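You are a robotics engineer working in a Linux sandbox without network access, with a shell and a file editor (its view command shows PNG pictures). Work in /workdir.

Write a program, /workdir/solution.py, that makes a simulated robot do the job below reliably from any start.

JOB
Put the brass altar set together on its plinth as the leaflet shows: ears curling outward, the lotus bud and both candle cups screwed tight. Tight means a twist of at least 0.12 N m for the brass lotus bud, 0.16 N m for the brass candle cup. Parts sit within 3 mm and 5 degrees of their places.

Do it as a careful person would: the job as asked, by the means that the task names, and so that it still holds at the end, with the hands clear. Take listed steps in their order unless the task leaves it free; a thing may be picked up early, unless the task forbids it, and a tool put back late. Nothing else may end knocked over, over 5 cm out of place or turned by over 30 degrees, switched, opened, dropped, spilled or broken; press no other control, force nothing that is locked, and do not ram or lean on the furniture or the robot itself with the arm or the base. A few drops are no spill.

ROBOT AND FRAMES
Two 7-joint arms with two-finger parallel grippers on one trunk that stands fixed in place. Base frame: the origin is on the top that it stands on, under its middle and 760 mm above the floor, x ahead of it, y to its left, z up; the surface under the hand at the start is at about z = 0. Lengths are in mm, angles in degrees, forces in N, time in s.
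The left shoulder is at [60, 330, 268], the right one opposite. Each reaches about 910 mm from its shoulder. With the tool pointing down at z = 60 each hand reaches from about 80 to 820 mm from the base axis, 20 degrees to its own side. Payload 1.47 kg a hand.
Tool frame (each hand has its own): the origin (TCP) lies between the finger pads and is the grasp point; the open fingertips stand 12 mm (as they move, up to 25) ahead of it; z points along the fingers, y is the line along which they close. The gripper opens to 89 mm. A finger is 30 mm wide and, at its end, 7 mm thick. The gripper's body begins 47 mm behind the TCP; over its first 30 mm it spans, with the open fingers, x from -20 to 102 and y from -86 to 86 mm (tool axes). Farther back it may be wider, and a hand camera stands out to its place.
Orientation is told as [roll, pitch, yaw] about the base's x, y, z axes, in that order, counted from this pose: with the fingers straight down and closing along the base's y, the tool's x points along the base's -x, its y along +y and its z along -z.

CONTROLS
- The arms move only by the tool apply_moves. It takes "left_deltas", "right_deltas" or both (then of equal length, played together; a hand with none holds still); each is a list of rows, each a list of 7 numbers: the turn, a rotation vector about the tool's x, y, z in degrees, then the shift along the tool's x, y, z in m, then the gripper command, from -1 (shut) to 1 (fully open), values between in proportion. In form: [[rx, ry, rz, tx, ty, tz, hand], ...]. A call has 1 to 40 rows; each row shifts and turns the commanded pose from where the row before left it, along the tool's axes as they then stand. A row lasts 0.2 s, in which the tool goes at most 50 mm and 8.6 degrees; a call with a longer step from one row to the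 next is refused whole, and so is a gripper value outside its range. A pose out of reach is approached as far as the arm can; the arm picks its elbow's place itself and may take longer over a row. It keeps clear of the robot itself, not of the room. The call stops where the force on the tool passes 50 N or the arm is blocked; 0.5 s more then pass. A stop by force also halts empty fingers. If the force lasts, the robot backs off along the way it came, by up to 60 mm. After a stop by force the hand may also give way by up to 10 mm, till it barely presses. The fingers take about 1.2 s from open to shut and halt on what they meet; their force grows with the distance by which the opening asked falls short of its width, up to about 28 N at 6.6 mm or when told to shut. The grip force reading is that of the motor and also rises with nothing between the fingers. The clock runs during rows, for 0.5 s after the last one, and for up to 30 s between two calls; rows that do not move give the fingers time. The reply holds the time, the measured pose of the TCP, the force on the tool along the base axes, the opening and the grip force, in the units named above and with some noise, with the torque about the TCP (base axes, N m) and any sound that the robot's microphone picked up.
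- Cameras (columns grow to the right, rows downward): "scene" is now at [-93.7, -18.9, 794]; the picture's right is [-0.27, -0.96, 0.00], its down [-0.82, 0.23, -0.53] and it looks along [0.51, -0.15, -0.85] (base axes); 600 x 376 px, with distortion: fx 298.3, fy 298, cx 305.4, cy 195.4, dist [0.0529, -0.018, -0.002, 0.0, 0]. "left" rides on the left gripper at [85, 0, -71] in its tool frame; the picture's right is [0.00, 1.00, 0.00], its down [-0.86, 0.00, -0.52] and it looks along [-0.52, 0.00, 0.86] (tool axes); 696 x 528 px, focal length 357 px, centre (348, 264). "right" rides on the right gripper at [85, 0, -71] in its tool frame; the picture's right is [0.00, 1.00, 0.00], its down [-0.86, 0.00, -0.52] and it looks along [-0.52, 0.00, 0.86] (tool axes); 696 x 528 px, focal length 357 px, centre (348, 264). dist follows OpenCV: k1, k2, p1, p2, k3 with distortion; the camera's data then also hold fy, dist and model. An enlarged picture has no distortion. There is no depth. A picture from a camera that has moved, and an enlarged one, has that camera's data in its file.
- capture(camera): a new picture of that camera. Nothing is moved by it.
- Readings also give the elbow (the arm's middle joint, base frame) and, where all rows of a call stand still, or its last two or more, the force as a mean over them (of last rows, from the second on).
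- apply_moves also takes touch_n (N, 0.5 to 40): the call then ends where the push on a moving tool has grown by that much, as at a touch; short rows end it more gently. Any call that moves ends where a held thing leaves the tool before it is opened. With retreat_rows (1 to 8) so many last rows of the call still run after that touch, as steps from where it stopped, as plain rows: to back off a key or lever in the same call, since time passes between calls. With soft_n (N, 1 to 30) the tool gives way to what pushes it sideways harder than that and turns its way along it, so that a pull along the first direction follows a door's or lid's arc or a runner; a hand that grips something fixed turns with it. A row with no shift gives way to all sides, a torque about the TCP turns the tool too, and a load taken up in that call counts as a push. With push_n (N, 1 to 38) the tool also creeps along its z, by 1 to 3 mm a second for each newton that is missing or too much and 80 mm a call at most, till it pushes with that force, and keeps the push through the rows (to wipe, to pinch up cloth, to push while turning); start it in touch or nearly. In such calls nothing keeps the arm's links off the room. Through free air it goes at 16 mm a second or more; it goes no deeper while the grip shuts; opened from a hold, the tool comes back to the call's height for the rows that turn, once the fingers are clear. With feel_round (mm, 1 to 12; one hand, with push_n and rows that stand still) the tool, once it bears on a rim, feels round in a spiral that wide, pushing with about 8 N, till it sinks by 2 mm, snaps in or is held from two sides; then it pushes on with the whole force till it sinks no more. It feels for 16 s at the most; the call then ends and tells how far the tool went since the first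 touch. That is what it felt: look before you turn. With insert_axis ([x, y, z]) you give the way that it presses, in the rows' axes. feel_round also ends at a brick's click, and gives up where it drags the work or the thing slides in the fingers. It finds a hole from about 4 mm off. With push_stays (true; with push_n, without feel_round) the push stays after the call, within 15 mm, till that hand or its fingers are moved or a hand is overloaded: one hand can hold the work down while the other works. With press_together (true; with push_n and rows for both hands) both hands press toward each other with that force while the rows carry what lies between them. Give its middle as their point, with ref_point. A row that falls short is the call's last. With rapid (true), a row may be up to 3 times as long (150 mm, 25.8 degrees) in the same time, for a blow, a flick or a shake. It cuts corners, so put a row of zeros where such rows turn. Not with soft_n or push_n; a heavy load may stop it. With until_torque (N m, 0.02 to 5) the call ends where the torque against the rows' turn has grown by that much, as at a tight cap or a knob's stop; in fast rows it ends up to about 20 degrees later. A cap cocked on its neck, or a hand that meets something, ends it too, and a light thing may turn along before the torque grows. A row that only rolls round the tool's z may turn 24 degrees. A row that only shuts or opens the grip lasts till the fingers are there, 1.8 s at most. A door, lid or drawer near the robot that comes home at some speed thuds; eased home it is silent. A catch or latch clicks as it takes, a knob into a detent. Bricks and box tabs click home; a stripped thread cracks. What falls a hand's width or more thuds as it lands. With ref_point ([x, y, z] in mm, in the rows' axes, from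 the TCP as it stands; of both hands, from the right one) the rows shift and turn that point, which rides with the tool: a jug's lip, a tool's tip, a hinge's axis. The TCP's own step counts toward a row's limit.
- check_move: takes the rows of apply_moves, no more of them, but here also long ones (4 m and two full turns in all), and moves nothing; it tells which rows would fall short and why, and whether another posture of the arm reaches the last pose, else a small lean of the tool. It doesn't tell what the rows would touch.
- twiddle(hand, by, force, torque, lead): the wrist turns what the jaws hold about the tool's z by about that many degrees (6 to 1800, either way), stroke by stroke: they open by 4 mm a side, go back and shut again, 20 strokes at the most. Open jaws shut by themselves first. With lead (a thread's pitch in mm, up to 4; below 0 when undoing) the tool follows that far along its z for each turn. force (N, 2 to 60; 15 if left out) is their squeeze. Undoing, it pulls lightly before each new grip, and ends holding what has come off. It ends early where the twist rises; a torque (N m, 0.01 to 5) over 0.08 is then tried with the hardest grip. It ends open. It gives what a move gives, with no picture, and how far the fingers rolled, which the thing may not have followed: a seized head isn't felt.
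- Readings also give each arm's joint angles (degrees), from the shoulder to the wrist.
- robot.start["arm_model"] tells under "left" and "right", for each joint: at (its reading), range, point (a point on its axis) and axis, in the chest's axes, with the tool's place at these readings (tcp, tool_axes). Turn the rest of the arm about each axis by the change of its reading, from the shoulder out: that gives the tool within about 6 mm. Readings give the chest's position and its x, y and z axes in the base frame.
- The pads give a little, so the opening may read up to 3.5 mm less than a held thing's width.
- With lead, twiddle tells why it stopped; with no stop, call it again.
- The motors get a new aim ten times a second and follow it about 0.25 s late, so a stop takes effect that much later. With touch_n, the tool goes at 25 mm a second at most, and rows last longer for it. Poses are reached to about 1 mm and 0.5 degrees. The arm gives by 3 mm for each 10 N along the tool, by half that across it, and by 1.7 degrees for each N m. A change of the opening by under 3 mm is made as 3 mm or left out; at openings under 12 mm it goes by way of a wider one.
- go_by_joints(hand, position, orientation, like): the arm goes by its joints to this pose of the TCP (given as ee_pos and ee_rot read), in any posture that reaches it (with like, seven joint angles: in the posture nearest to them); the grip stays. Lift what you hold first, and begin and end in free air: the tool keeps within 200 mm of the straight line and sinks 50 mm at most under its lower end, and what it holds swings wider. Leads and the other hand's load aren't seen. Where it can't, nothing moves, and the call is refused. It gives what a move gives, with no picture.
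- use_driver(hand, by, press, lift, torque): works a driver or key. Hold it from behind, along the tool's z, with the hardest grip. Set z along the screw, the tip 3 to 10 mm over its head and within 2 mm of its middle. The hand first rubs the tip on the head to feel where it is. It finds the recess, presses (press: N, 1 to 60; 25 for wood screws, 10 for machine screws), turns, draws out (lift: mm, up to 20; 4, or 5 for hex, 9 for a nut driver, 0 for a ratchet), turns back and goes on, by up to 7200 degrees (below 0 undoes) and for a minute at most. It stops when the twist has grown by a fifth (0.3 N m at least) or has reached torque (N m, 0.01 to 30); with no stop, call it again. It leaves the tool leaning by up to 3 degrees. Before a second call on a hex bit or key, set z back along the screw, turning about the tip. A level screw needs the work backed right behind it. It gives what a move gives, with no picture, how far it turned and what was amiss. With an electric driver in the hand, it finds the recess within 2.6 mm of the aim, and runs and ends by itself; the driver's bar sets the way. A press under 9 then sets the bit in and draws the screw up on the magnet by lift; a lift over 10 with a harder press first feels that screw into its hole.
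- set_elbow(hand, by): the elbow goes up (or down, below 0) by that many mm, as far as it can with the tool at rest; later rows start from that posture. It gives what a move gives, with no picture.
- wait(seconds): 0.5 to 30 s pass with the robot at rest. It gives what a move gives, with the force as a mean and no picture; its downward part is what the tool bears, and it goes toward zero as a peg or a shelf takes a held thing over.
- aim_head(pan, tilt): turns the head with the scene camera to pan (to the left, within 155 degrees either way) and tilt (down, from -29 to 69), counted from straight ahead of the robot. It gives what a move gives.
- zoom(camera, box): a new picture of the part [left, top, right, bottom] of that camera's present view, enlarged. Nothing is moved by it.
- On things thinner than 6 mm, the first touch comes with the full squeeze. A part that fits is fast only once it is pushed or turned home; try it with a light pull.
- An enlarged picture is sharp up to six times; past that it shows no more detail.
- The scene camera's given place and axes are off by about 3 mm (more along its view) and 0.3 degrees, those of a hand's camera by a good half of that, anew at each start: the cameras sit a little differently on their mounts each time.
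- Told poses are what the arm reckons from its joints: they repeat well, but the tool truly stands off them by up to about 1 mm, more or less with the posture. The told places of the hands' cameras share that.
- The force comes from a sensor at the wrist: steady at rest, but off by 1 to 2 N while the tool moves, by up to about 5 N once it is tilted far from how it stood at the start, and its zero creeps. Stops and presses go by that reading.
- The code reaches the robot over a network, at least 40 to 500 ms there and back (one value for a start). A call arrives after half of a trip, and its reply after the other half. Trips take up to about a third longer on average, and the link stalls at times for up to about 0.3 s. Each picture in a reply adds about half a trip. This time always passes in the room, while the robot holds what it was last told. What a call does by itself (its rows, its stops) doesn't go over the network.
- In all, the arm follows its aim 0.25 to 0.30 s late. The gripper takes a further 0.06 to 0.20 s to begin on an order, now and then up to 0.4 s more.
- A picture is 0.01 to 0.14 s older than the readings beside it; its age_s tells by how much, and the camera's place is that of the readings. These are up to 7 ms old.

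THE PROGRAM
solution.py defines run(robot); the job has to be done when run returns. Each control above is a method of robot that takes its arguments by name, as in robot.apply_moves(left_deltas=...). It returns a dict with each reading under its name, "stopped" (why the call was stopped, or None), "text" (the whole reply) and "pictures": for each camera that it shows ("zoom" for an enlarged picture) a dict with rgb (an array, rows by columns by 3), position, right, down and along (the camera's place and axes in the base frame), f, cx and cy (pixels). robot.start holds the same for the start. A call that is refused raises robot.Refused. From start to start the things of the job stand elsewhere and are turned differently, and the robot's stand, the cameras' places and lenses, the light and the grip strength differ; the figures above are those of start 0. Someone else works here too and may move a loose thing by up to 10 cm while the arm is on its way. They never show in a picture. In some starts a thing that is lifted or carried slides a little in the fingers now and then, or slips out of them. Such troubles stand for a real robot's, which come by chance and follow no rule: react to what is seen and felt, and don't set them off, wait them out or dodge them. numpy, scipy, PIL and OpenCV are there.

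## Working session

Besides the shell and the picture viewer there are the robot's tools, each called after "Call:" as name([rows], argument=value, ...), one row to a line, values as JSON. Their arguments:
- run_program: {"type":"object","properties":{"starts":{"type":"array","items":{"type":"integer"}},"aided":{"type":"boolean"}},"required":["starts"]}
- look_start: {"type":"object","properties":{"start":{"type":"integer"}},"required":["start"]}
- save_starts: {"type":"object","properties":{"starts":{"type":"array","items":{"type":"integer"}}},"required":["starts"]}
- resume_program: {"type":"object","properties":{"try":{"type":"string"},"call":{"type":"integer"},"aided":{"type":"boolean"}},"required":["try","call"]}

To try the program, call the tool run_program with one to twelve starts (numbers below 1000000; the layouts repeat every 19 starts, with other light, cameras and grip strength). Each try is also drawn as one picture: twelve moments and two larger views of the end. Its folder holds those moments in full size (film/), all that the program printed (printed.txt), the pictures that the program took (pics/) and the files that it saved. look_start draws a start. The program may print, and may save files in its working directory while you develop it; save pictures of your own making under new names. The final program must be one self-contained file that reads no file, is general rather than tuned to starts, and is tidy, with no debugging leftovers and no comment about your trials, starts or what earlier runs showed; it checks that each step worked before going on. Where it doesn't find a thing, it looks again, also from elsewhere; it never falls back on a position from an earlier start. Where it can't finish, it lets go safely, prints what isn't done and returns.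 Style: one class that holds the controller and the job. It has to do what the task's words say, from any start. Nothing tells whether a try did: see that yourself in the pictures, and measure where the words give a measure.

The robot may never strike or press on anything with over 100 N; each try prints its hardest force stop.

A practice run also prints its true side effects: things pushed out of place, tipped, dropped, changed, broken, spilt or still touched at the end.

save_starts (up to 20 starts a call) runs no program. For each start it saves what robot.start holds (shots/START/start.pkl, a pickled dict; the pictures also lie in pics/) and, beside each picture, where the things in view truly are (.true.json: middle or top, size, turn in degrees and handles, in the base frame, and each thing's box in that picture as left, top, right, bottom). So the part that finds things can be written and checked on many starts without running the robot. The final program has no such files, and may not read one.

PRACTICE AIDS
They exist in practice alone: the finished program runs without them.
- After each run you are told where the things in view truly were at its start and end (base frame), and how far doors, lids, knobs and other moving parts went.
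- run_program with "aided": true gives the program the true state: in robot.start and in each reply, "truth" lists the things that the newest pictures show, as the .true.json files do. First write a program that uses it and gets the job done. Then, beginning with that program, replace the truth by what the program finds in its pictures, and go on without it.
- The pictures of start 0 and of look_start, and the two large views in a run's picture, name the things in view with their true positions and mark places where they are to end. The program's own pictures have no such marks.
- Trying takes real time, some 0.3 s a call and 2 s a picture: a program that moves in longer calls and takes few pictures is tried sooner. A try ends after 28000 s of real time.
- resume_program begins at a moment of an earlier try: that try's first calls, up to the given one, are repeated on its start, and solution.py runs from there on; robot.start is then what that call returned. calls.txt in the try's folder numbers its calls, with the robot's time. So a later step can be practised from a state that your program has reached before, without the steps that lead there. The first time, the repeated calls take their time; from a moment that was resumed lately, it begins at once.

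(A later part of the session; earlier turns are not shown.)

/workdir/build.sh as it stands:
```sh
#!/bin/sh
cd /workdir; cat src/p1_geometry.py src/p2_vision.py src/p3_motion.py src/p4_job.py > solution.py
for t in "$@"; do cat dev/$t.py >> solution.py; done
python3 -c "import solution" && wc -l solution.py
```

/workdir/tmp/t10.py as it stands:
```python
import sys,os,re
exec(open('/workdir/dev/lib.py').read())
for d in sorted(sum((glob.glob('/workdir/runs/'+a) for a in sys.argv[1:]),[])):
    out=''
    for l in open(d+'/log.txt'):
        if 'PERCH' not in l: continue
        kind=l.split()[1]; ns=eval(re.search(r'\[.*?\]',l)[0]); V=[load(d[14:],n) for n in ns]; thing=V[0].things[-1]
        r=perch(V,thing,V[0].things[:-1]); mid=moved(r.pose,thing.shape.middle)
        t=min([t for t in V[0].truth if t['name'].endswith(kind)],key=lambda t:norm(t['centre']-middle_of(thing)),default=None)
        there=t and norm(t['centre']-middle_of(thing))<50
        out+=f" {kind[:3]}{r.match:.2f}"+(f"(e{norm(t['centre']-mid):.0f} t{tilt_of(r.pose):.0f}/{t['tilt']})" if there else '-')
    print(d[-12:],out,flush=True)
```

```bash
cd /workdir && cat dev/tail.py && cp -r src tmp/src_040 && ./build.sh tail && python3 tmp/t10.py '039*' 2>&1 | tail -30
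```

```text
# ================================================================ development only
import pickle, time, traceback, sys
np.set_printoptions(precision=2, suppress=True, linewidth=250)
_log = None
ATTEMPTS = 8
def LOG(*a):
    print(*a, file=_log); _log.flush()
six = lambda T: np.r_[T[:3, 3], turn_of(T)]
_fit, _identify = fit, identify
_quiet = [0]
def fit(thing, views, others, spread, frame=None, reaches=(6, 4, 2, 1, 1)):
    r = _fit(thing, views, others, spread, frame, reaches)
    if not _quiet[0] and sys._getframe(1).f_code.co_name != 'fit_held':
        F = np.eye(4) if frame is None else frame
        LOG('      fit', sys._getframe(1).f_code.co_name, thing.kind, [getattr(v, 'n', -1) for v in views], f'm={r.match:.2f} n={r.count} sw={getattr(r, "swell", 0):.2f} d=', (r.pose - thing.pose)[:3, 3] @ F[:3, :3], turn_of(r.pose @ inv(thing.pose)) @ F[:3, :3], 'at', r.pose[:3, 3])
    return r
def identify(views, guess, others, level, wanted):
    _quiet[0] = 1; r = _identify(views, guess, others, level, wanted); _quiet[0] = 0
    LOG('      identify', guess.kind, '->', r.kind, [v.n for v in views], f'm={r.match:.2f} n={r.count} sw={getattr(r, "swell", 0):.2f} tilt={tilt_of(r.pose):.0f} mid', moved(r.pose, SHAPES[r.kind].middle), 'was', middle_of(guess))
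    return r
class Dev(AltarBuilder):
    n = 0; calls = 0; seen = []; depth = 0
    def call(self, control, **a):
        try: r = super().call(control, **a)
        except Exception as e: LOG('   REFUSED', control, {k: v for k, v in a.items() if 'deltas' not in k}, e); raise
        finally: self.calls += 1
        h = self.hand.name; s = self.state
        extra = [l for l in r['text'].split('\n') if not l.startswith(('left_', 'right_', 'chest', 'head', 't:', 'stops so', 'right joints allow', 'left joints allow'))]
        rows = len(a.get(h + '_deltas', []))
        LOG(f"   #{self.calls} t={s['t']} {control[:5]}{rows}", *[f'{k}={v}' for k, v in a.items() if isinstance(v, (int, float))], h[0], 'p', *s[h+'_ee_pos'], 'r', *s[h+'_ee_rot'], 'F', *s[h+'_wrist_force'], 'Tz', s[h+'_wrist_torque'][2], 'w', s[h+'_opening'], 'g', round(s[h+'_grasp_force']), 'q', *[round(x) for x in s[h+'_joint angles']], *[e.replace('stopped in row', 'STOP').replace('; the commanded pose is now the measured one', '').replace('the force on the tool changed by as much as was asked', 'touch')[:150] for e in extra])
        self.watch(r.get('truth', []))
        if control == 'aim_head': self.calls += 1
        return r
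    def watch(self, truth):
        mine = None
        if self.held:
            est = middle_of(thing_of(self.held.thing.kind, self.tool() @ self.held.local))
            c = [t for t in truth if t['name'].split()[-1] == self.held.thing.kind and norm(t['centre'] - est) < 50]
            if c:
                mine = min(c, key=lambda t: norm(t['centre'] - est)); loc = moved(inv(self.tool()), mine['centre'])
                if norm(loc - getattr(self.held, 'true', loc)) > 3: LOG('    SLID', self.held.thing.kind, loc - self.held.true, 'tilt', mine['tilt']); self.held.true = loc
                if not hasattr(self.held, 'true'): self.held.true = loc
        last, self.last_truth = getattr(self, 'last_truth', []), [t for t in truth]
        if [t['name'] for t in last] == [t['name'] for t in truth]:
            for a, b in zip(last, truth):
                if b is not mine and norm(np.subtract(a['centre'], b['centre'])) > 5: LOG('    MOVED', a['name'], a['centre'], b['centre'], 'yaw', a['yaw'], b['yaw'], 'tilt', b['tilt'])
    def look(self, at=None, half=0):
        v = super().look(at, half); self.n += 1; self.calls += 1; v.n = self.n
        truth = self.last_truth = self.robot.last.get('truth', [])
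        news = [t for t in truth if not any(o['name'] == t['name'] and norm(np.subtract(o['centre'], t['centre'])) < 1.5 and abs(o['tilt'] - t['tilt']) < 2 for o in self.seen)]
        LOG(f'    look {self.n} #{self.calls}', *([f"[{t['name'].split()[-1]} {t['centre']} y{t['yaw']} t{t['tilt']}]" for t in news] if self.things else []))
        self.seen += news
        pic = list(self.robot.last['pictures'].values())[0]
        cv2.imwrite(f'v{self.n:03d}.png', pic['rgb'][..., ::-1])
        pickle.dump(dict(pic={k: x for k, x in pic.items() if k != 'rgb'}, corr=self.hand.correction, tool=v.tool, hand=self.hand.name, w=float(self.reading('opening')), truth=truth,
                         things=[(t.kind, t.pose) for t in self.standing()], held=[(t.kind, t.pose) for t in v.held], tone=getattr(self.hand, 'tone', None)), open(f'v{self.n:03d}.pkl', 'wb'))
        return v
    def fit_held(self, *a):
        was = self.held.local; r = super().fit_held(*a)
        est = middle_of(thing_of(self.held.thing.kind, self.tool() @ self.held.local)); tr = min(self.last_truth, key=lambda t: norm(t['centre'] - est), default=None)
        LOG('    held' if norm((self.held.local - was)[:3, 3]) < 2 else '    HELD', self.held.thing.kind, self.n, 'd', (self.held.local - was)[:3, 3], round(turn_of(self.held.local @ inv(was))[1], 1), tr and ('err', (tr['centre'] - est) @ self.tool()[:3, :3], 'tilt', tr['tilt'], round(tilt_of(self.tool() @ self.held.local))))
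        return r
def _wrap(name):
    base = getattr(AltarBuilder, name)
    def f(self, *a, **k):
        LOG(' ' * self.depth + '>' + name, *[getattr(x, 'kind', x) for x in a if isinstance(x, (str, int)) or hasattr(x, 'kind')], f'real={time.time() - self.t0:.0f}')
        if name in ('mount', 'survey', 'screw', 'inspect'):
            pickle.dump({k: v for k, v in vars(self).items() if k not in ('robot', 'state', 'survey')}, open(f'{name}_{self.calls}.pkl', 'wb'))
        try: r = base(self, *a, **k)
        except RuntimeError as e: LOG('   !!', name, e); raise
        if name == 'plan': LOG('      plan', r and (round(r.cost, 1), r.hand.name, 'lean', round(180 - tilt_of(a[0].pose @ r.grip)), round(180 - tilt_of(r.goal @ r.grip)), 'goal', r.goal[:3, 3], solve(r.hand.arm, [a[0].pose @ r.grip, r.goal @ r.grip])[0].round().tolist()))
        if name == 'calibrate': LOG('      correction', six(self.hand.correction))
        if name == 'survey': LOG('      things', [(t.kind, middle_of(t).round().tolist(), round(tilt_of(t.pose))) for t in self.things], list(self.built))
        if name == 'stroke': LOG('      twist', r)
        return r
    setattr(Dev, name, f)
for _n in 'survey calibrate mount examine search plan pick hover insert set_down screw stroke drag make_room look_at_seat return_to let_go inspect'.split():
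    if hasattr(AltarBuilder, _n): _wrap(_n)
class Spy:
    def __init__(s, r): s.r = r; s.start = r.start; s.Refused = r.Refused
    def __getattr__(s, n):
        def f(**a): s.last = getattr(s.r, n)(**a); return s.last
        return f
def run(robot):
    global _log
    _log = open('log.txt', 'w')
    if robot.start['t'] > 0:
        d = Dev.__new__(Dev); vars(d).update(pickle.load(open(RESUME, 'rb'))); d.robot = Spy(robot); d.state = dict(robot.start); d.trying = None
        s0 = pickle.load(open('/workdir/shots/0/start.pkl', 'rb'))
        for h in d.hands:
            if not hasattr(h, 'lens'): h.lens = view_of(s0['pictures'][h.name], np.eye(4))
        for h in d.hands: h.arm.roll_sign = np.sign(h.arm.axes[6] @ h.arm.home[:3, 2])
        for t in d.things: t.shifted = t.askew = False
        d.fallen = set(FALLEN)
        for hand, other in zip(d.hands, d.hands[::-1]): hand.posts = [(other.arm.points[0, :2], 112, 150, 700), (other.arm.points[0, :2], 60, 0, 150),(hand.arm.points[0, :2], 60, 0, 330), ((0, 0), 42, 0, 95), ((0, 0), 16, 0, 900)]
        d.call('wait', seconds=0.5)
        d.survey = lambda attempt: attempt and Dev.survey(d, attempt)
        if 'survey' in RESUME: del d.survey
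        if 'screw' in RESUME: d.open_to(39)
    else: d = Dev(Spy(robot))
    d.t0 = time.time()
    try: d.run()
    except SystemError: pass
    except Exception: LOG(traceback.format_exc()); print(traceback.format_exc()[-500:])
    print('real', round(time.time() - d.t0), 'sim', d.state['t'], 'looks', d.n)
1914 solution.py
039_start103  can0.80(e2 t0/0) cen0.79(e1 t8/8) ear0.21- ear0.09- ear0.16- ear0.13- ear0.15- ear0.80(e1 t19/19)
039_start104  can0.69(e1 t13/14) cen0.71(e1 t0/0) ear0.80(e2 t2/0) lid0.86(e1 t28/27) lid0.70(e1 t2/0) lid0.75(e1 t24/25) bud0.22- bud0.28- bud0.29- bud0.18- pan0.98(e1 t0/0) pan0.13- pan0.13- cup0.85(e2 t36/37) cup0.95(e1 t70/70) cup0.94(e1 t69/70) cup0.89(e1 t70/70) cup0.88(e1 t70/70) cup0.92(e1 t69/70) cup0.87(e1 t70/70) cup0.93(e1 t70/70)
039_start105  can0.82(e1 t8/8) cen0.67(e1 t1/0) ear0.87(e2 t1/0) lid0.71(e2 t2/0) lid0.67(e1 t25/23) lid0.55(e2 t3/0) bud0.23- bud0.23- bud0.26- bud0.18- bud0.20- bud0.14- bud0.18- bud0.16- bud0.19- bud0.18- bud0.18- bud0.19-
039_start107  can0.66(e1 t13/13) cen0.80(e1 t0/0) ear0.77(e3 t3/0) lid0.94(e1 t18/18) lid0.79(e1 t12/15) lid0.79(e2 t39/44) lid0.76(e1 t42/44) bud0.26- bud0.26- bud0.24- bud0.22- bud0.21- bud0.23- pan0.76(e1 t1/0) pan0.14- pan0.13- cup0.22- cup0.34- cup0.88(e2 t84/84) cup0.89(e1 t83/84)
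```

Call:
run_program(starts=[108,109,110,111,112,113,114,115,116,118])

```text
start 108: the program ran to its end; ended at 1372 s after 643 calls; force stops 0; side effects: none; picture: runs/040_start108/film.png
truly, at the start (base frame, mm): rosewood plinth middle [333.0, -173.0, 16.0], turned -40.0 degrees; brass censer middle [251.0, -278.0, 47.0], turned -41.0 degrees; brass ear middle [121.0, 27.0, 44.0], turned -44.0 degrees; brass ear middle [168.0, -18.0, 44.0], turned -44.0 degrees; censer lid middle [250.0, -439.0, 23.0], turned -138.0 degrees; brass candlestick middle [74.0, -119.0, 62.0], turned -56.0 degrees; brass drip pan middle [473.0, -347.0, 8.0], turned -36.0 degrees; brass candlestick middle [332.0, -521.0, 62.0], turned 155.0 degrees; brass drip pan middle [486.0, -473.0, 8.0], turned -114.0 degrees; brass candle cup middle [333.0, -386.0, 13.0], turned 76.0 degrees; brass candle cup middle [588.0, -456.0, 13.0], turned 7.0 degrees; altar set leaflet middle [410.0, 24.0, 133.0], turned -38.0 degrees; blue plug middle [575.0, -567.0, 7.0], turned -40.0 degrees; yellow plug middle [606.0, -593.0, 7.0], turned -40.0 degrees; slotted block middle [141.0, 7.0, 11.0], turned -44.0 degrees; green plug middle [637.0, -618.0, 7.0], turned -40.0 degrees
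truly, at the end (base frame, mm): rosewood plinth middle [333.0, -173.0, 16.0], turned -40.0 degrees; brass censer middle [333.0, -173.0, 72.0], turned -42.0 degrees; brass ear middle [283.0, -127.0, 113.0], turned 139.0 degrees; brass ear middle [384.0, -217.0, 113.0], turned -42.0 degrees; censer lid middle [332.0, -173.0, 134.0], turned 97.0 degrees; brass candlestick middle [425.0, -249.0, 87.0], turned 174.0 degrees; brass drip pan middle [425.0, -249.0, 137.0], turned -151.0 degrees; brass candlestick middle [241.0, -95.0, 87.0], turned -140.0 degrees; brass drip pan middle [240.0, -95.0, 137.0], turned -169.0 degrees; brass lotus bud middle [332.0, -173.0, 165.0], turned -120.0 degrees; brass candle cup middle [241.0, -95.0, 155.0], turned -154.0 degrees; brass candle cup middle [425.0, -249.0, 155.0], turned -74.0 degrees
The altar set is put together.
real 1724 sim 1372.2 looks 95

start 109: the program ran to its end; ended at 1424 s after 670 calls; force stops 0; side effects: none; picture: runs/040_start109/film.png
truly, at the start (base frame, mm): rosewood plinth middle [386.0, -106.0, 16.0], turned -49.0 degrees; brass censer middle [233.0, -131.0, 47.0], turned 122.0 degrees; brass ear middle [195.0, 92.0, 44.0], turned -28.0 degrees; brass ear middle [252.0, 61.0, 44.0], turned -28.0 degrees; brass candlestick middle [399.0, -303.0, 62.0], turned -62.0 degrees; brass drip pan middle [525.0, -296.0, 8.0], turned -45.0 degrees; brass candlestick middle [367.0, -424.0, 62.0], turned -155.0 degrees; brass drip pan middle [566.0, -412.0, 8.0], turned -78.0 degrees; brass lotus bud middle [234.0, -281.0, 13.0], turned 23.0 degrees; brass candle cup middle [468.0, -363.0, 13.0], turned -115.0 degrees; brass candle cup middle [498.0, -483.0, 13.0], turned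 173.0 degrees; altar set leaflet middle [544.0, 76.0, 133.0], turned -47.0 degrees; blue plug middle [565.0, -532.0, 7.0], turned -49.0 degrees; yellow plug middle [591.0, -563.0, 7.0], turned -49.0 degrees; slotted block middle [220.0, 78.0, 11.0], turned -28.0 degrees; green plug middle [617.0, -593.0, 7.0], turned -49.0 degrees
truly, at the end (base frame, mm): rosewood plinth middle [387.0, -105.0, 16.0], turned -49.0 degrees; brass censer middle [387.0, -105.0, 72.0], turned 130.0 degrees; brass ear middle [431.0, -157.0, 113.0], turned -50.0 degrees; brass ear middle [344.0, -53.0, 113.0], turned 130.0 degrees; censer lid middle [388.0, -105.0, 134.0], turned -56.0 degrees; brass candlestick middle [465.0, -195.0, 87.0], turned -16.0 degrees; brass drip pan middle [308.0, -13.0, 137.0], turned -168.0 degrees; brass candlestick middle [308.0, -14.0, 87.0], turned -101.0 degrees; brass drip pan middle [465.0, -194.0, 137.0], turned 132.0 degrees; brass lotus bud middle [388.0, -105.0, 165.0], turned 54.0 degrees; brass candle cup middle [308.0, -14.0, 155.0], turned 82.0 degrees; brass candle cup middle [465.0, -195.0, 155.0], turned -46.0 degrees
Trouble: the bud slipped out of the fingers.
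The altar set is put together.
real 1721 sim 1424.2 looks 108

start 110: the program ran to its end; ended at 1258 s after 619 calls; force stops 0; side effects: none; picture: runs/040_start110/film.png
truly, at the start (base frame, mm): rosewood plinth middle [328.0, -140.0, 16.0], turned -43.0 degrees; brass censer middle [167.0, -166.0, 47.0], turned 139.0 degrees; brass ear middle [116.0, 68.0, 44.0], turned -29.0 degrees; brass ear middle [173.0, 37.0, 44.0], turned -29.0 degrees; brass candlestick middle [344.0, -315.0, 62.0], turned 13.0 degrees; brass drip pan middle [447.0, -370.0, 8.0], turned 122.0 degrees; brass candlestick middle [289.0, -385.0, 62.0], turned 140.0 degrees; brass drip pan middle [550.0, -395.0, 8.0], turned -63.0 degrees; brass lotus bud middle [332.0, -480.0, 13.0], turned 164.0 degrees; brass candle cup middle [233.0, -322.0, 13.0], turned 146.0 degrees; brass candle cup middle [600.0, -485.0, 13.0], turned -79.0 degrees; altar set leaflet middle [469.0, 39.0, 133.0], turned -35.0 degrees; blue plug middle [548.0, -547.0, 7.0], turned -43.0 degrees; yellow plug middle [577.0, -575.0, 7.0], turned -43.0 degrees; green plug middle [606.0, -602.0, 7.0], turned -43.0 degrees; slotted block middle [141.0, 54.0, 11.0], turned -29.0 degrees
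truly, at the end (base frame, mm): rosewood plinth middle [328.0, -140.0, 16.0], turned -43.0 degrees; brass censer middle [329.0, -140.0, 72.0], turned 135.0 degrees; brass ear middle [376.0, -188.0, 113.0], turned -45.0 degrees; brass ear middle [281.0, -92.0, 113.0], turned 136.0 degrees; censer lid middle [328.0, -141.0, 134.0], turned 170.0 degrees; brass candlestick middle [416.0, -221.0, 87.0], turned 64.0 degrees; brass drip pan middle [241.0, -57.0, 137.0], turned -177.0 degrees; brass candlestick middle [241.0, -57.0, 87.0], turned -158.0 degrees; brass drip pan middle [416.0, -221.0, 137.0], turned 63.0 degrees; brass lotus bud middle [328.0, -141.0, 165.0], turned -90.0 degrees; brass candle cup middle [416.0, -221.0, 155.0], turned -102.0 degrees; brass candle cup middle [241.0, -57.0, 155.0], turned 132.0 degrees
The altar set is put together.
real 1576 sim 1258.2 looks 93

start 111: the program ran to its end; ended at 1206 s after 627 calls; force stops 0; side effects: none; picture: runs/040_start111/film.png
truly, at the start (base frame, mm): rosewood plinth middle [345.0, -177.0, 16.0], turned -43.0 degrees; brass censer middle [261.0, -269.0, 47.0], turned -43.0 degrees; brass ear middle [147.0, 44.0, 44.0], turned -54.0 degrees; brass ear middle [185.0, -8.0, 44.0], turned -54.0 degrees; brass candlestick middle [345.0, -354.0, 62.0], turned -46.0 degrees; brass drip pan middle [456.0, -381.0, 8.0], turned -45.0 degrees; brass candlestick middle [300.0, -461.0, 62.0], turned 71.0 degrees; brass drip pan middle [538.0, -463.0, 8.0], turned -69.0 degrees; brass lotus bud middle [155.0, -219.0, 13.0], turned 155.0 degrees; brass candle cup middle [394.0, -424.0, 13.0], turned -35.0 degrees; brass candle cup middle [447.0, -510.0, 13.0], turned -8.0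 degrees; altar set leaflet middle [461.0, 49.0, 133.0], turned -33.0 degrees; slotted block middle [164.0, 21.0, 11.0], turned -54.0 degrees; blue plug middle [579.0, -564.0, 7.0], turned -41.0 degrees; yellow plug middle [609.0, -591.0, 7.0], turned -41.0 degrees; green plug middle [639.0, -617.0, 7.0], turned -41.0 degrees
truly, at the end (base frame, mm): rosewood plinth middle [346.0, -177.0, 16.0], turned -44.0 degrees; brass censer middle [346.0, -176.0, 72.0], turned -45.0 degrees; brass ear middle [394.0, -224.0, 113.0], turned -45.0 degrees; brass ear middle [298.0, -129.0, 113.0], turned 135.0 degrees; censer lid middle [345.0, -177.0, 134.0], turned -56.0 degrees; brass candlestick middle [433.0, -259.0, 87.0], turned 24.0 degrees; brass drip pan middle [259.0, -93.0, 137.0], turned 17.0 degrees; brass candlestick middle [259.0, -94.0, 87.0], turned 136.0 degrees; brass drip pan middle [434.0, -258.0, 137.0], turned 61.0 degrees; brass lotus bud middle [345.0, -177.0, 165.0], turned 29.0 degrees; brass candle cup middle [259.0, -94.0, 155.0], turned 117.0 degrees; brass candle cup middle [433.0, -259.0, 155.0], turned -30.0 degrees
Trouble: the lid slipped in the fingers.
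The altar set is put together.
real 1536 sim 1206.2 looks 98

start 112: the program ran to its end; ended at 1364 s after 709 calls; force stops 0; side effects: none; picture: runs/040_start112/film.png
truly, at the start (base frame, mm): rosewood plinth middle [351.0, -131.0, 16.0], turned -44.0 degrees; brass censer middle [292.0, -245.0, 47.0], turned -45.0 degrees; brass ear middle [149.0, 63.0, 44.0], turned -45.0 degrees; brass ear middle [195.0, 17.0, 44.0], turned -45.0 degrees; censer lid middle [200.0, -297.0, 23.0], turned -43.0 degrees; brass candlestick middle [257.0, -362.0, 62.0], turned 129.0 degrees; brass drip pan middle [404.0, -348.0, 8.0], turned -45.0 degrees; brass candlestick middle [345.0, -447.0, 62.0], turned 145.0 degrees; brass drip pan middle [517.0, -362.0, 8.0], turned -141.0 degrees; brass lotus bud middle [158.0, -30.0, 13.0], turned 145.0 degrees; brass candle cup middle [528.0, -498.0, 13.0], turned -107.0 degrees; altar set leaflet middle [474.0, 60.0, 133.0], turned -37.0 degrees; blue plug middle [590.0, -536.0, 7.0], turned -43.0 degrees; yellow plug middle [619.0, -563.0, 7.0], turned -43.0 degrees; green plug middle [649.0, -590.0, 7.0], turned -43.0 degrees; slotted block middle [169.0, 43.0, 11.0], turned -45.0 degrees
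truly, at the end (base frame, mm): rosewood plinth middle [352.0, -131.0, 16.0], turned -44.0 degrees; brass censer middle [353.0, -131.0, 72.0], turned -45.0 degrees; brass ear middle [305.0, -83.0, 113.0], turned 135.0 degrees; brass ear middle [401.0, -178.0, 113.0], turned -45.0 degrees; censer lid middle [353.0, -130.0, 134.0], turned 9.0 degrees; brass candlestick middle [438.0, -214.0, 87.0], turned -139.0 degrees; brass drip pan middle [265.0, -47.0, 137.0], turned 31.0 degrees; brass candlestick middle [265.0, -46.0, 87.0], turned -108.0 degrees; brass drip pan middle [439.0, -213.0, 137.0], turned 11.0 degrees; brass lotus bud middle [353.0, -130.0, 165.0], turned 150.0 degrees; brass candle cup middle [438.0, -214.0, 155.0], turned 69.0 degrees; brass candle cup middle [265.0, -46.0, 155.0], turned 137.0 degrees
Trouble: the cup slipped out of the fingers.
The altar set is put together.
real 1687 sim 1363.9 looks 115

start 113: the program ran to its end; ended at 1238 s after 613 calls; force stops 0; side effects: none; picture: runs/040_start113/film.png
truly, at the start (base frame, mm): rosewood plinth middle [352.0, -479.0, 16.0], turned 136.0 degrees; brass censer middle [427.0, -376.0, 47.0], turned 141.0 degrees; brass ear middle [642.0, -635.0, 44.0], turned 151.0 degrees; brass ear middle [585.0, -604.0, 44.0], turned 151.0 degrees; censer lid middle [288.0, -223.0, 23.0], turned -18.0 degrees; brass candlestick middle [544.0, -468.0, 62.0], turned -169.0 degrees; brass drip pan middle [209.0, -313.0, 8.0], turned 137.0 degrees; brass candlestick middle [550.0, -162.0, 62.0], turned -92.0 degrees; brass drip pan middle [183.0, -204.0, 8.0], turned -49.0 degrees; brass lotus bud middle [485.0, -261.0, 13.0], turned 149.0 degrees; brass candle cup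 middle [407.0, -134.0, 13.0], turned -68.0 degrees; brass candle cup middle [245.0, -126.0, 13.0], turned -128.0 degrees; altar set leaflet middle [232.0, -644.0, 133.0], turned 140.0 degrees; blue plug middle [136.0, -70.0, 7.0], turned 136.0 degrees; yellow plug middle [107.0, -43.0, 7.0], turned 136.0 degrees; slotted block middle [617.0, -622.0, 11.0], turned 151.0 degrees
truly, at the end (base frame, mm): rosewood plinth middle [353.0, -479.0, 16.0], turned 136.0 degrees; brass censer middle [353.0, -479.0, 72.0], turned 135.0 degrees; brass ear middle [400.0, -527.0, 113.0], turned -46.0 degrees; brass ear middle [306.0, -431.0, 113.0], turned 135.0 degrees; censer lid middle [352.0, -480.0, 134.0], turned -168.0 degrees; brass candlestick middle [440.0, -562.0, 87.0], turned -119.0 degrees; brass drip pan middle [440.0, -562.0, 137.0], turned 172.0 degrees; brass candlestick middle [266.0, -395.0, 87.0], turned -21.0 degrees; brass drip pan middle [266.0, -395.0, 137.0], turned -172.0 degrees; brass lotus bud middle [352.0, -480.0, 165.0], turned -100.0 degrees; brass candle cup middle [266.0, -395.0, 155.0], turned -126.0 degrees; brass candle cup middle [440.0, -562.0, 155.0], turned -149.0 degrees; altar set leaflet middle [232.0, -644.0, 133.0], turned 140.0 degrees
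The altar set is put together.
real 1542 sim 1237.7 looks 89

start 114: the program ran to its end; ended at 1267 s after 614 calls; force stops 0; side effects: none; picture: runs/040_start114/film.png
truly, at the start (base frame, mm): rosewood plinth middle [400.0, -109.0, 16.0], turned -43.0 degrees; brass censer middle [223.0, -115.0, 47.0], turned 137.0 degrees; brass ear middle [202.0, 104.0, 44.0], turned -60.0 degrees; brass ear middle [235.0, 48.0, 44.0], turned -60.0 degrees; censer lid middle [511.0, -354.0, 23.0], turned 173.0 degrees; brass drip pan middle [323.0, -274.0, 8.0], turned 128.0 degrees; brass candlestick middle [395.0, -435.0, 62.0], turned 143.0 degrees; brass drip pan middle [621.0, -409.0, 8.0], turned -21.0 degrees; brass lotus bud middle [411.0, -250.0, 13.0], turned 116.0 degrees; brass candle cup middle [535.0, -472.0, 13.0], turned 45.0 degrees; altar set leaflet middle [552.0, 87.0, 133.0], turned -42.0 degrees; slotted block middle [217.0, 79.0, 11.0], turned -60.0 degrees; blue plug middle [624.0, -513.0, 7.0], turned -43.0 degrees; yellow plug middle [653.0, -540.0, 7.0], turned -43.0 degrees; green plug middle [683.0, -568.0, 7.0], turned -43.0 degrees
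truly, at the end (base frame, mm): rosewood plinth middle [401.0, -108.0, 16.0], turned -43.0 degrees; brass censer middle [401.0, -108.0, 72.0], turned 137.0 degrees; brass ear middle [352.0, -61.0, 113.0], turned 137.0 degrees; brass ear middle [451.0, -154.0, 113.0], turned -44.0 degrees; censer lid middle [402.0, -107.0, 134.0], turned 133.0 degrees; brass candlestick middle [488.0, -190.0, 87.0], turned -135.0 degrees; brass drip pan middle [488.0, -190.0, 137.0], turned -152.0 degrees; brass candlestick middle [312.0, -26.0, 87.0], turned -156.0 degrees; brass drip pan middle [313.0, -26.0, 137.0], turned -156.0 degrees; brass lotus bud middle [402.0, -107.0, 165.0], turned 17.0 degrees; brass candle cup middle [312.0, -26.0, 155.0], turned 126.0 degrees; brass candle cup middle [488.0, -190.0, 155.0], turned 59.0 degrees
The altar set is put together.
real 1580 sim 1266.5 looks 92

start 115: the program ran to its end; ended at 1208 s after 653 calls; force stops 0; side effects: none; picture: runs/040_start115/film.png
truly, at the start (base frame, mm): rosewood plinth middle [362.0, -110.0, 16.0], turned -40.0 degrees; brass censer middle [250.0, -184.0, 47.0], turned -38.0 degrees; brass ear middle [133.0, 74.0, 44.0], turned -36.0 degrees; brass ear middle [186.0, 36.0, 44.0], turned -36.0 degrees; censer lid middle [395.0, -362.0, 23.0], turned 106.0 degrees; brass candlestick middle [230.0, -359.0, 62.0], turned 2.0 degrees; brass drip pan middle [507.0, -274.0, 8.0], turned -41.0 degrees; brass candlestick middle [322.0, -281.0, 62.0], turned 154.0 degrees; brass drip pan middle [501.0, -441.0, 8.0], turned -11.0 degrees; brass lotus bud middle [155.0, -122.0, 13.0], turned 179.0 degrees; brass candle cup middle [311.0, -438.0, 13.0], turned 24.0 degrees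; brass candle cup middle [584.0, -372.0, 13.0], turned -119.0 degrees; altar set leaflet middle [478.0, 58.0, 133.0], turned -37.0 degrees; blue plug middle [607.0, -503.0, 7.0], turned -40.0 degrees; yellow plug middle [638.0, -528.0, 7.0], turned -40.0 degrees; green plug middle [669.0, -554.0, 7.0], turned -40.0 degrees
truly, at the end (base frame, mm): rosewood plinth middle [363.0, -110.0, 16.0], turned -40.0 degrees; brass censer middle [364.0, -110.0, 72.0], turned -41.0 degrees; brass ear middle [313.0, -66.0, 113.0], turned 139.0 degrees; brass ear middle [415.0, -153.0, 113.0], turned -41.0 degrees; censer lid middle [364.0, -109.0, 134.0], turned -164.0 degrees; brass candlestick middle [456.0, -186.0, 87.0], turned 78.0 degrees; brass drip pan middle [456.0, -185.0, 137.0], turned 36.0 degrees; brass candlestick middle [271.0, -33.0, 87.0], turned 153.0 degrees; brass drip pan middle [271.0, -32.0, 137.0], turned -12.0 degrees; brass lotus bud middle [364.0, -109.0, 165.0], turned 49.0 degrees; brass candle cup middle [271.0, -33.0, 155.0], turned 19.0 degrees; brass candle cup middle [456.0, -186.0, 155.0], turned 18.0 degrees
The altar set is put together.
real 1574 sim 1208.2 looks 93

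start 116: the program ran to its end; ended at 1092 s after 579 calls; force stops 0; side effects: none; picture: runs/040_start116/film.png
truly, at the start (base frame, mm): rosewood plinth middle [400.0, -102.0, 16.0], turned -45.0 degrees; brass censer middle [348.0, -235.0, 47.0], turned -40.0 degrees; brass ear middle [127.0, 81.0, 44.0], turned -27.0 degrees; brass ear middle [185.0, 51.0, 44.0], turned -27.0 degrees; censer lid middle [256.0, -286.0, 23.0], turned 51.0 degrees; brass candlestick middle [214.0, -64.0, 62.0], turned -95.0 degrees; brass drip pan middle [498.0, -309.0, 8.0], turned -37.0 degrees; brass drip pan middle [566.0, -418.0, 8.0], turned 93.0 degrees; brass lotus bud middle [342.0, -358.0, 13.0], turned 47.0 degrees; brass candle cup middle [415.0, -374.0, 13.0], turned 62.0 degrees; brass candle cup middle [455.0, -434.0, 13.0], turned -168.0 degrees; altar set leaflet middle [539.0, 79.0, 133.0], turned -52.0 degrees; blue plug middle [597.0, -503.0, 7.0], turned -45.0 degrees; yellow plug middle [625.0, -531.0, 7.0], turned -45.0 degrees; green plug middle [653.0, -560.0, 7.0], turned -45.0 degrees; slotted block middle [152.0, 68.0, 11.0], turned -27.0 degrees
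truly, at the end (base frame, mm): rosewood plinth middle [401.0, -101.0, 16.0], turned -45.0 degrees; brass censer middle [402.0, -101.0, 72.0], turned -46.0 degrees; brass ear middle [450.0, -150.0, 113.0], turned -46.0 degrees; brass ear middle [355.0, -54.0, 113.0], turned 135.0 degrees; censer lid middle [401.0, -101.0, 134.0], turned -104.0 degrees; brass candlestick middle [316.0, -15.0, 87.0], turned -11.0 degrees; brass drip pan middle [316.0, -16.0, 137.0], turned -178.0 degrees; brass candlestick middle [485.0, -186.0, 87.0], turned -46.0 degrees; brass drip pan middle [485.0, -185.0, 137.0], turned 11.0 degrees; brass lotus bud middle [401.0, -101.0, 165.0], turned 26.0 degrees; brass candle cup middle [485.0, -186.0, 155.0], turned 38.0 degrees; brass candle cup middle [316.0, -15.0, 155.0], turned -27.0 degrees
The altar set is put together.
real 1403 sim 1091.8 looks 89

start 118: the program ran to its end; ended at 1287 s after 618 calls; force stops 0; side effects: none; picture: runs/040_start118/film.png
truly, at the start (base frame, mm): rosewood plinth middle [371.0, -68.0, 16.0], turned -50.0 degrees; brass censer middle [269.0, -131.0, 47.0], turned -43.0 degrees; brass ear middle [199.0, 183.0, 44.0], turned -50.0 degrees; brass ear middle [240.0, 133.0, 44.0], turned -50.0 degrees; censer lid middle [198.0, -268.0, 23.0], turned -145.0 degrees; brass candlestick middle [174.0, 66.0, 62.0], turned 39.0 degrees; brass drip pan middle [358.0, -294.0, 8.0], turned 156.0 degrees; brass candlestick middle [238.0, -359.0, 62.0], turned 169.0 degrees; brass drip pan middle [420.0, -380.0, 8.0], turned -144.0 degrees; brass lotus bud middle [467.0, -306.0, 13.0], turned -38.0 degrees; brass candle cup middle [261.0, -461.0, 13.0], turned 107.0 degrees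; brass candle cup middle [573.0, -405.0, 13.0], turned -61.0 degrees; altar set leaflet middle [510.0, 134.0, 133.0], turned -69.0 degrees; slotted block middle [217.0, 161.0, 11.0], turned -50.0 degrees; blue plug middle [539.0, -499.0, 7.0], turned -50.0 degrees; yellow plug middle [564.0, -530.0, 7.0], turned -50.0 degrees
truly, at the end (base frame, mm): rosewood plinth middle [372.0, -68.0, 16.0], turned -51.0 degrees; brass censer middle [372.0, -68.0, 72.0], turned -52.0 degrees; brass ear middle [414.0, -120.0, 113.0], turned -51.0 degrees; brass ear middle [330.0, -14.0, 113.0], turned 128.0 degrees; censer lid middle [371.0, -68.0, 134.0], turned -99.0 degrees; brass candlestick middle [295.0, 25.0, 87.0], turned 94.0 degrees; brass drip pan middle [448.0, -159.0, 137.0], turned -166.0 degrees; brass candlestick middle [448.0, -160.0, 87.0], turned -123.0 degrees; brass drip pan middle [295.0, 25.0, 137.0], turned -104.0 degrees; brass lotus bud middle [371.0, -68.0, 165.0], turned 144.0 degrees; brass candle cup middle [295.0, 25.0, 155.0], turned 117.0 degrees; brass candle cup middle [448.0, -160.0, 155.0], turned 116.0 degrees
The altar set is put together.
real 1584 sim 1286.7 looks 89
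```

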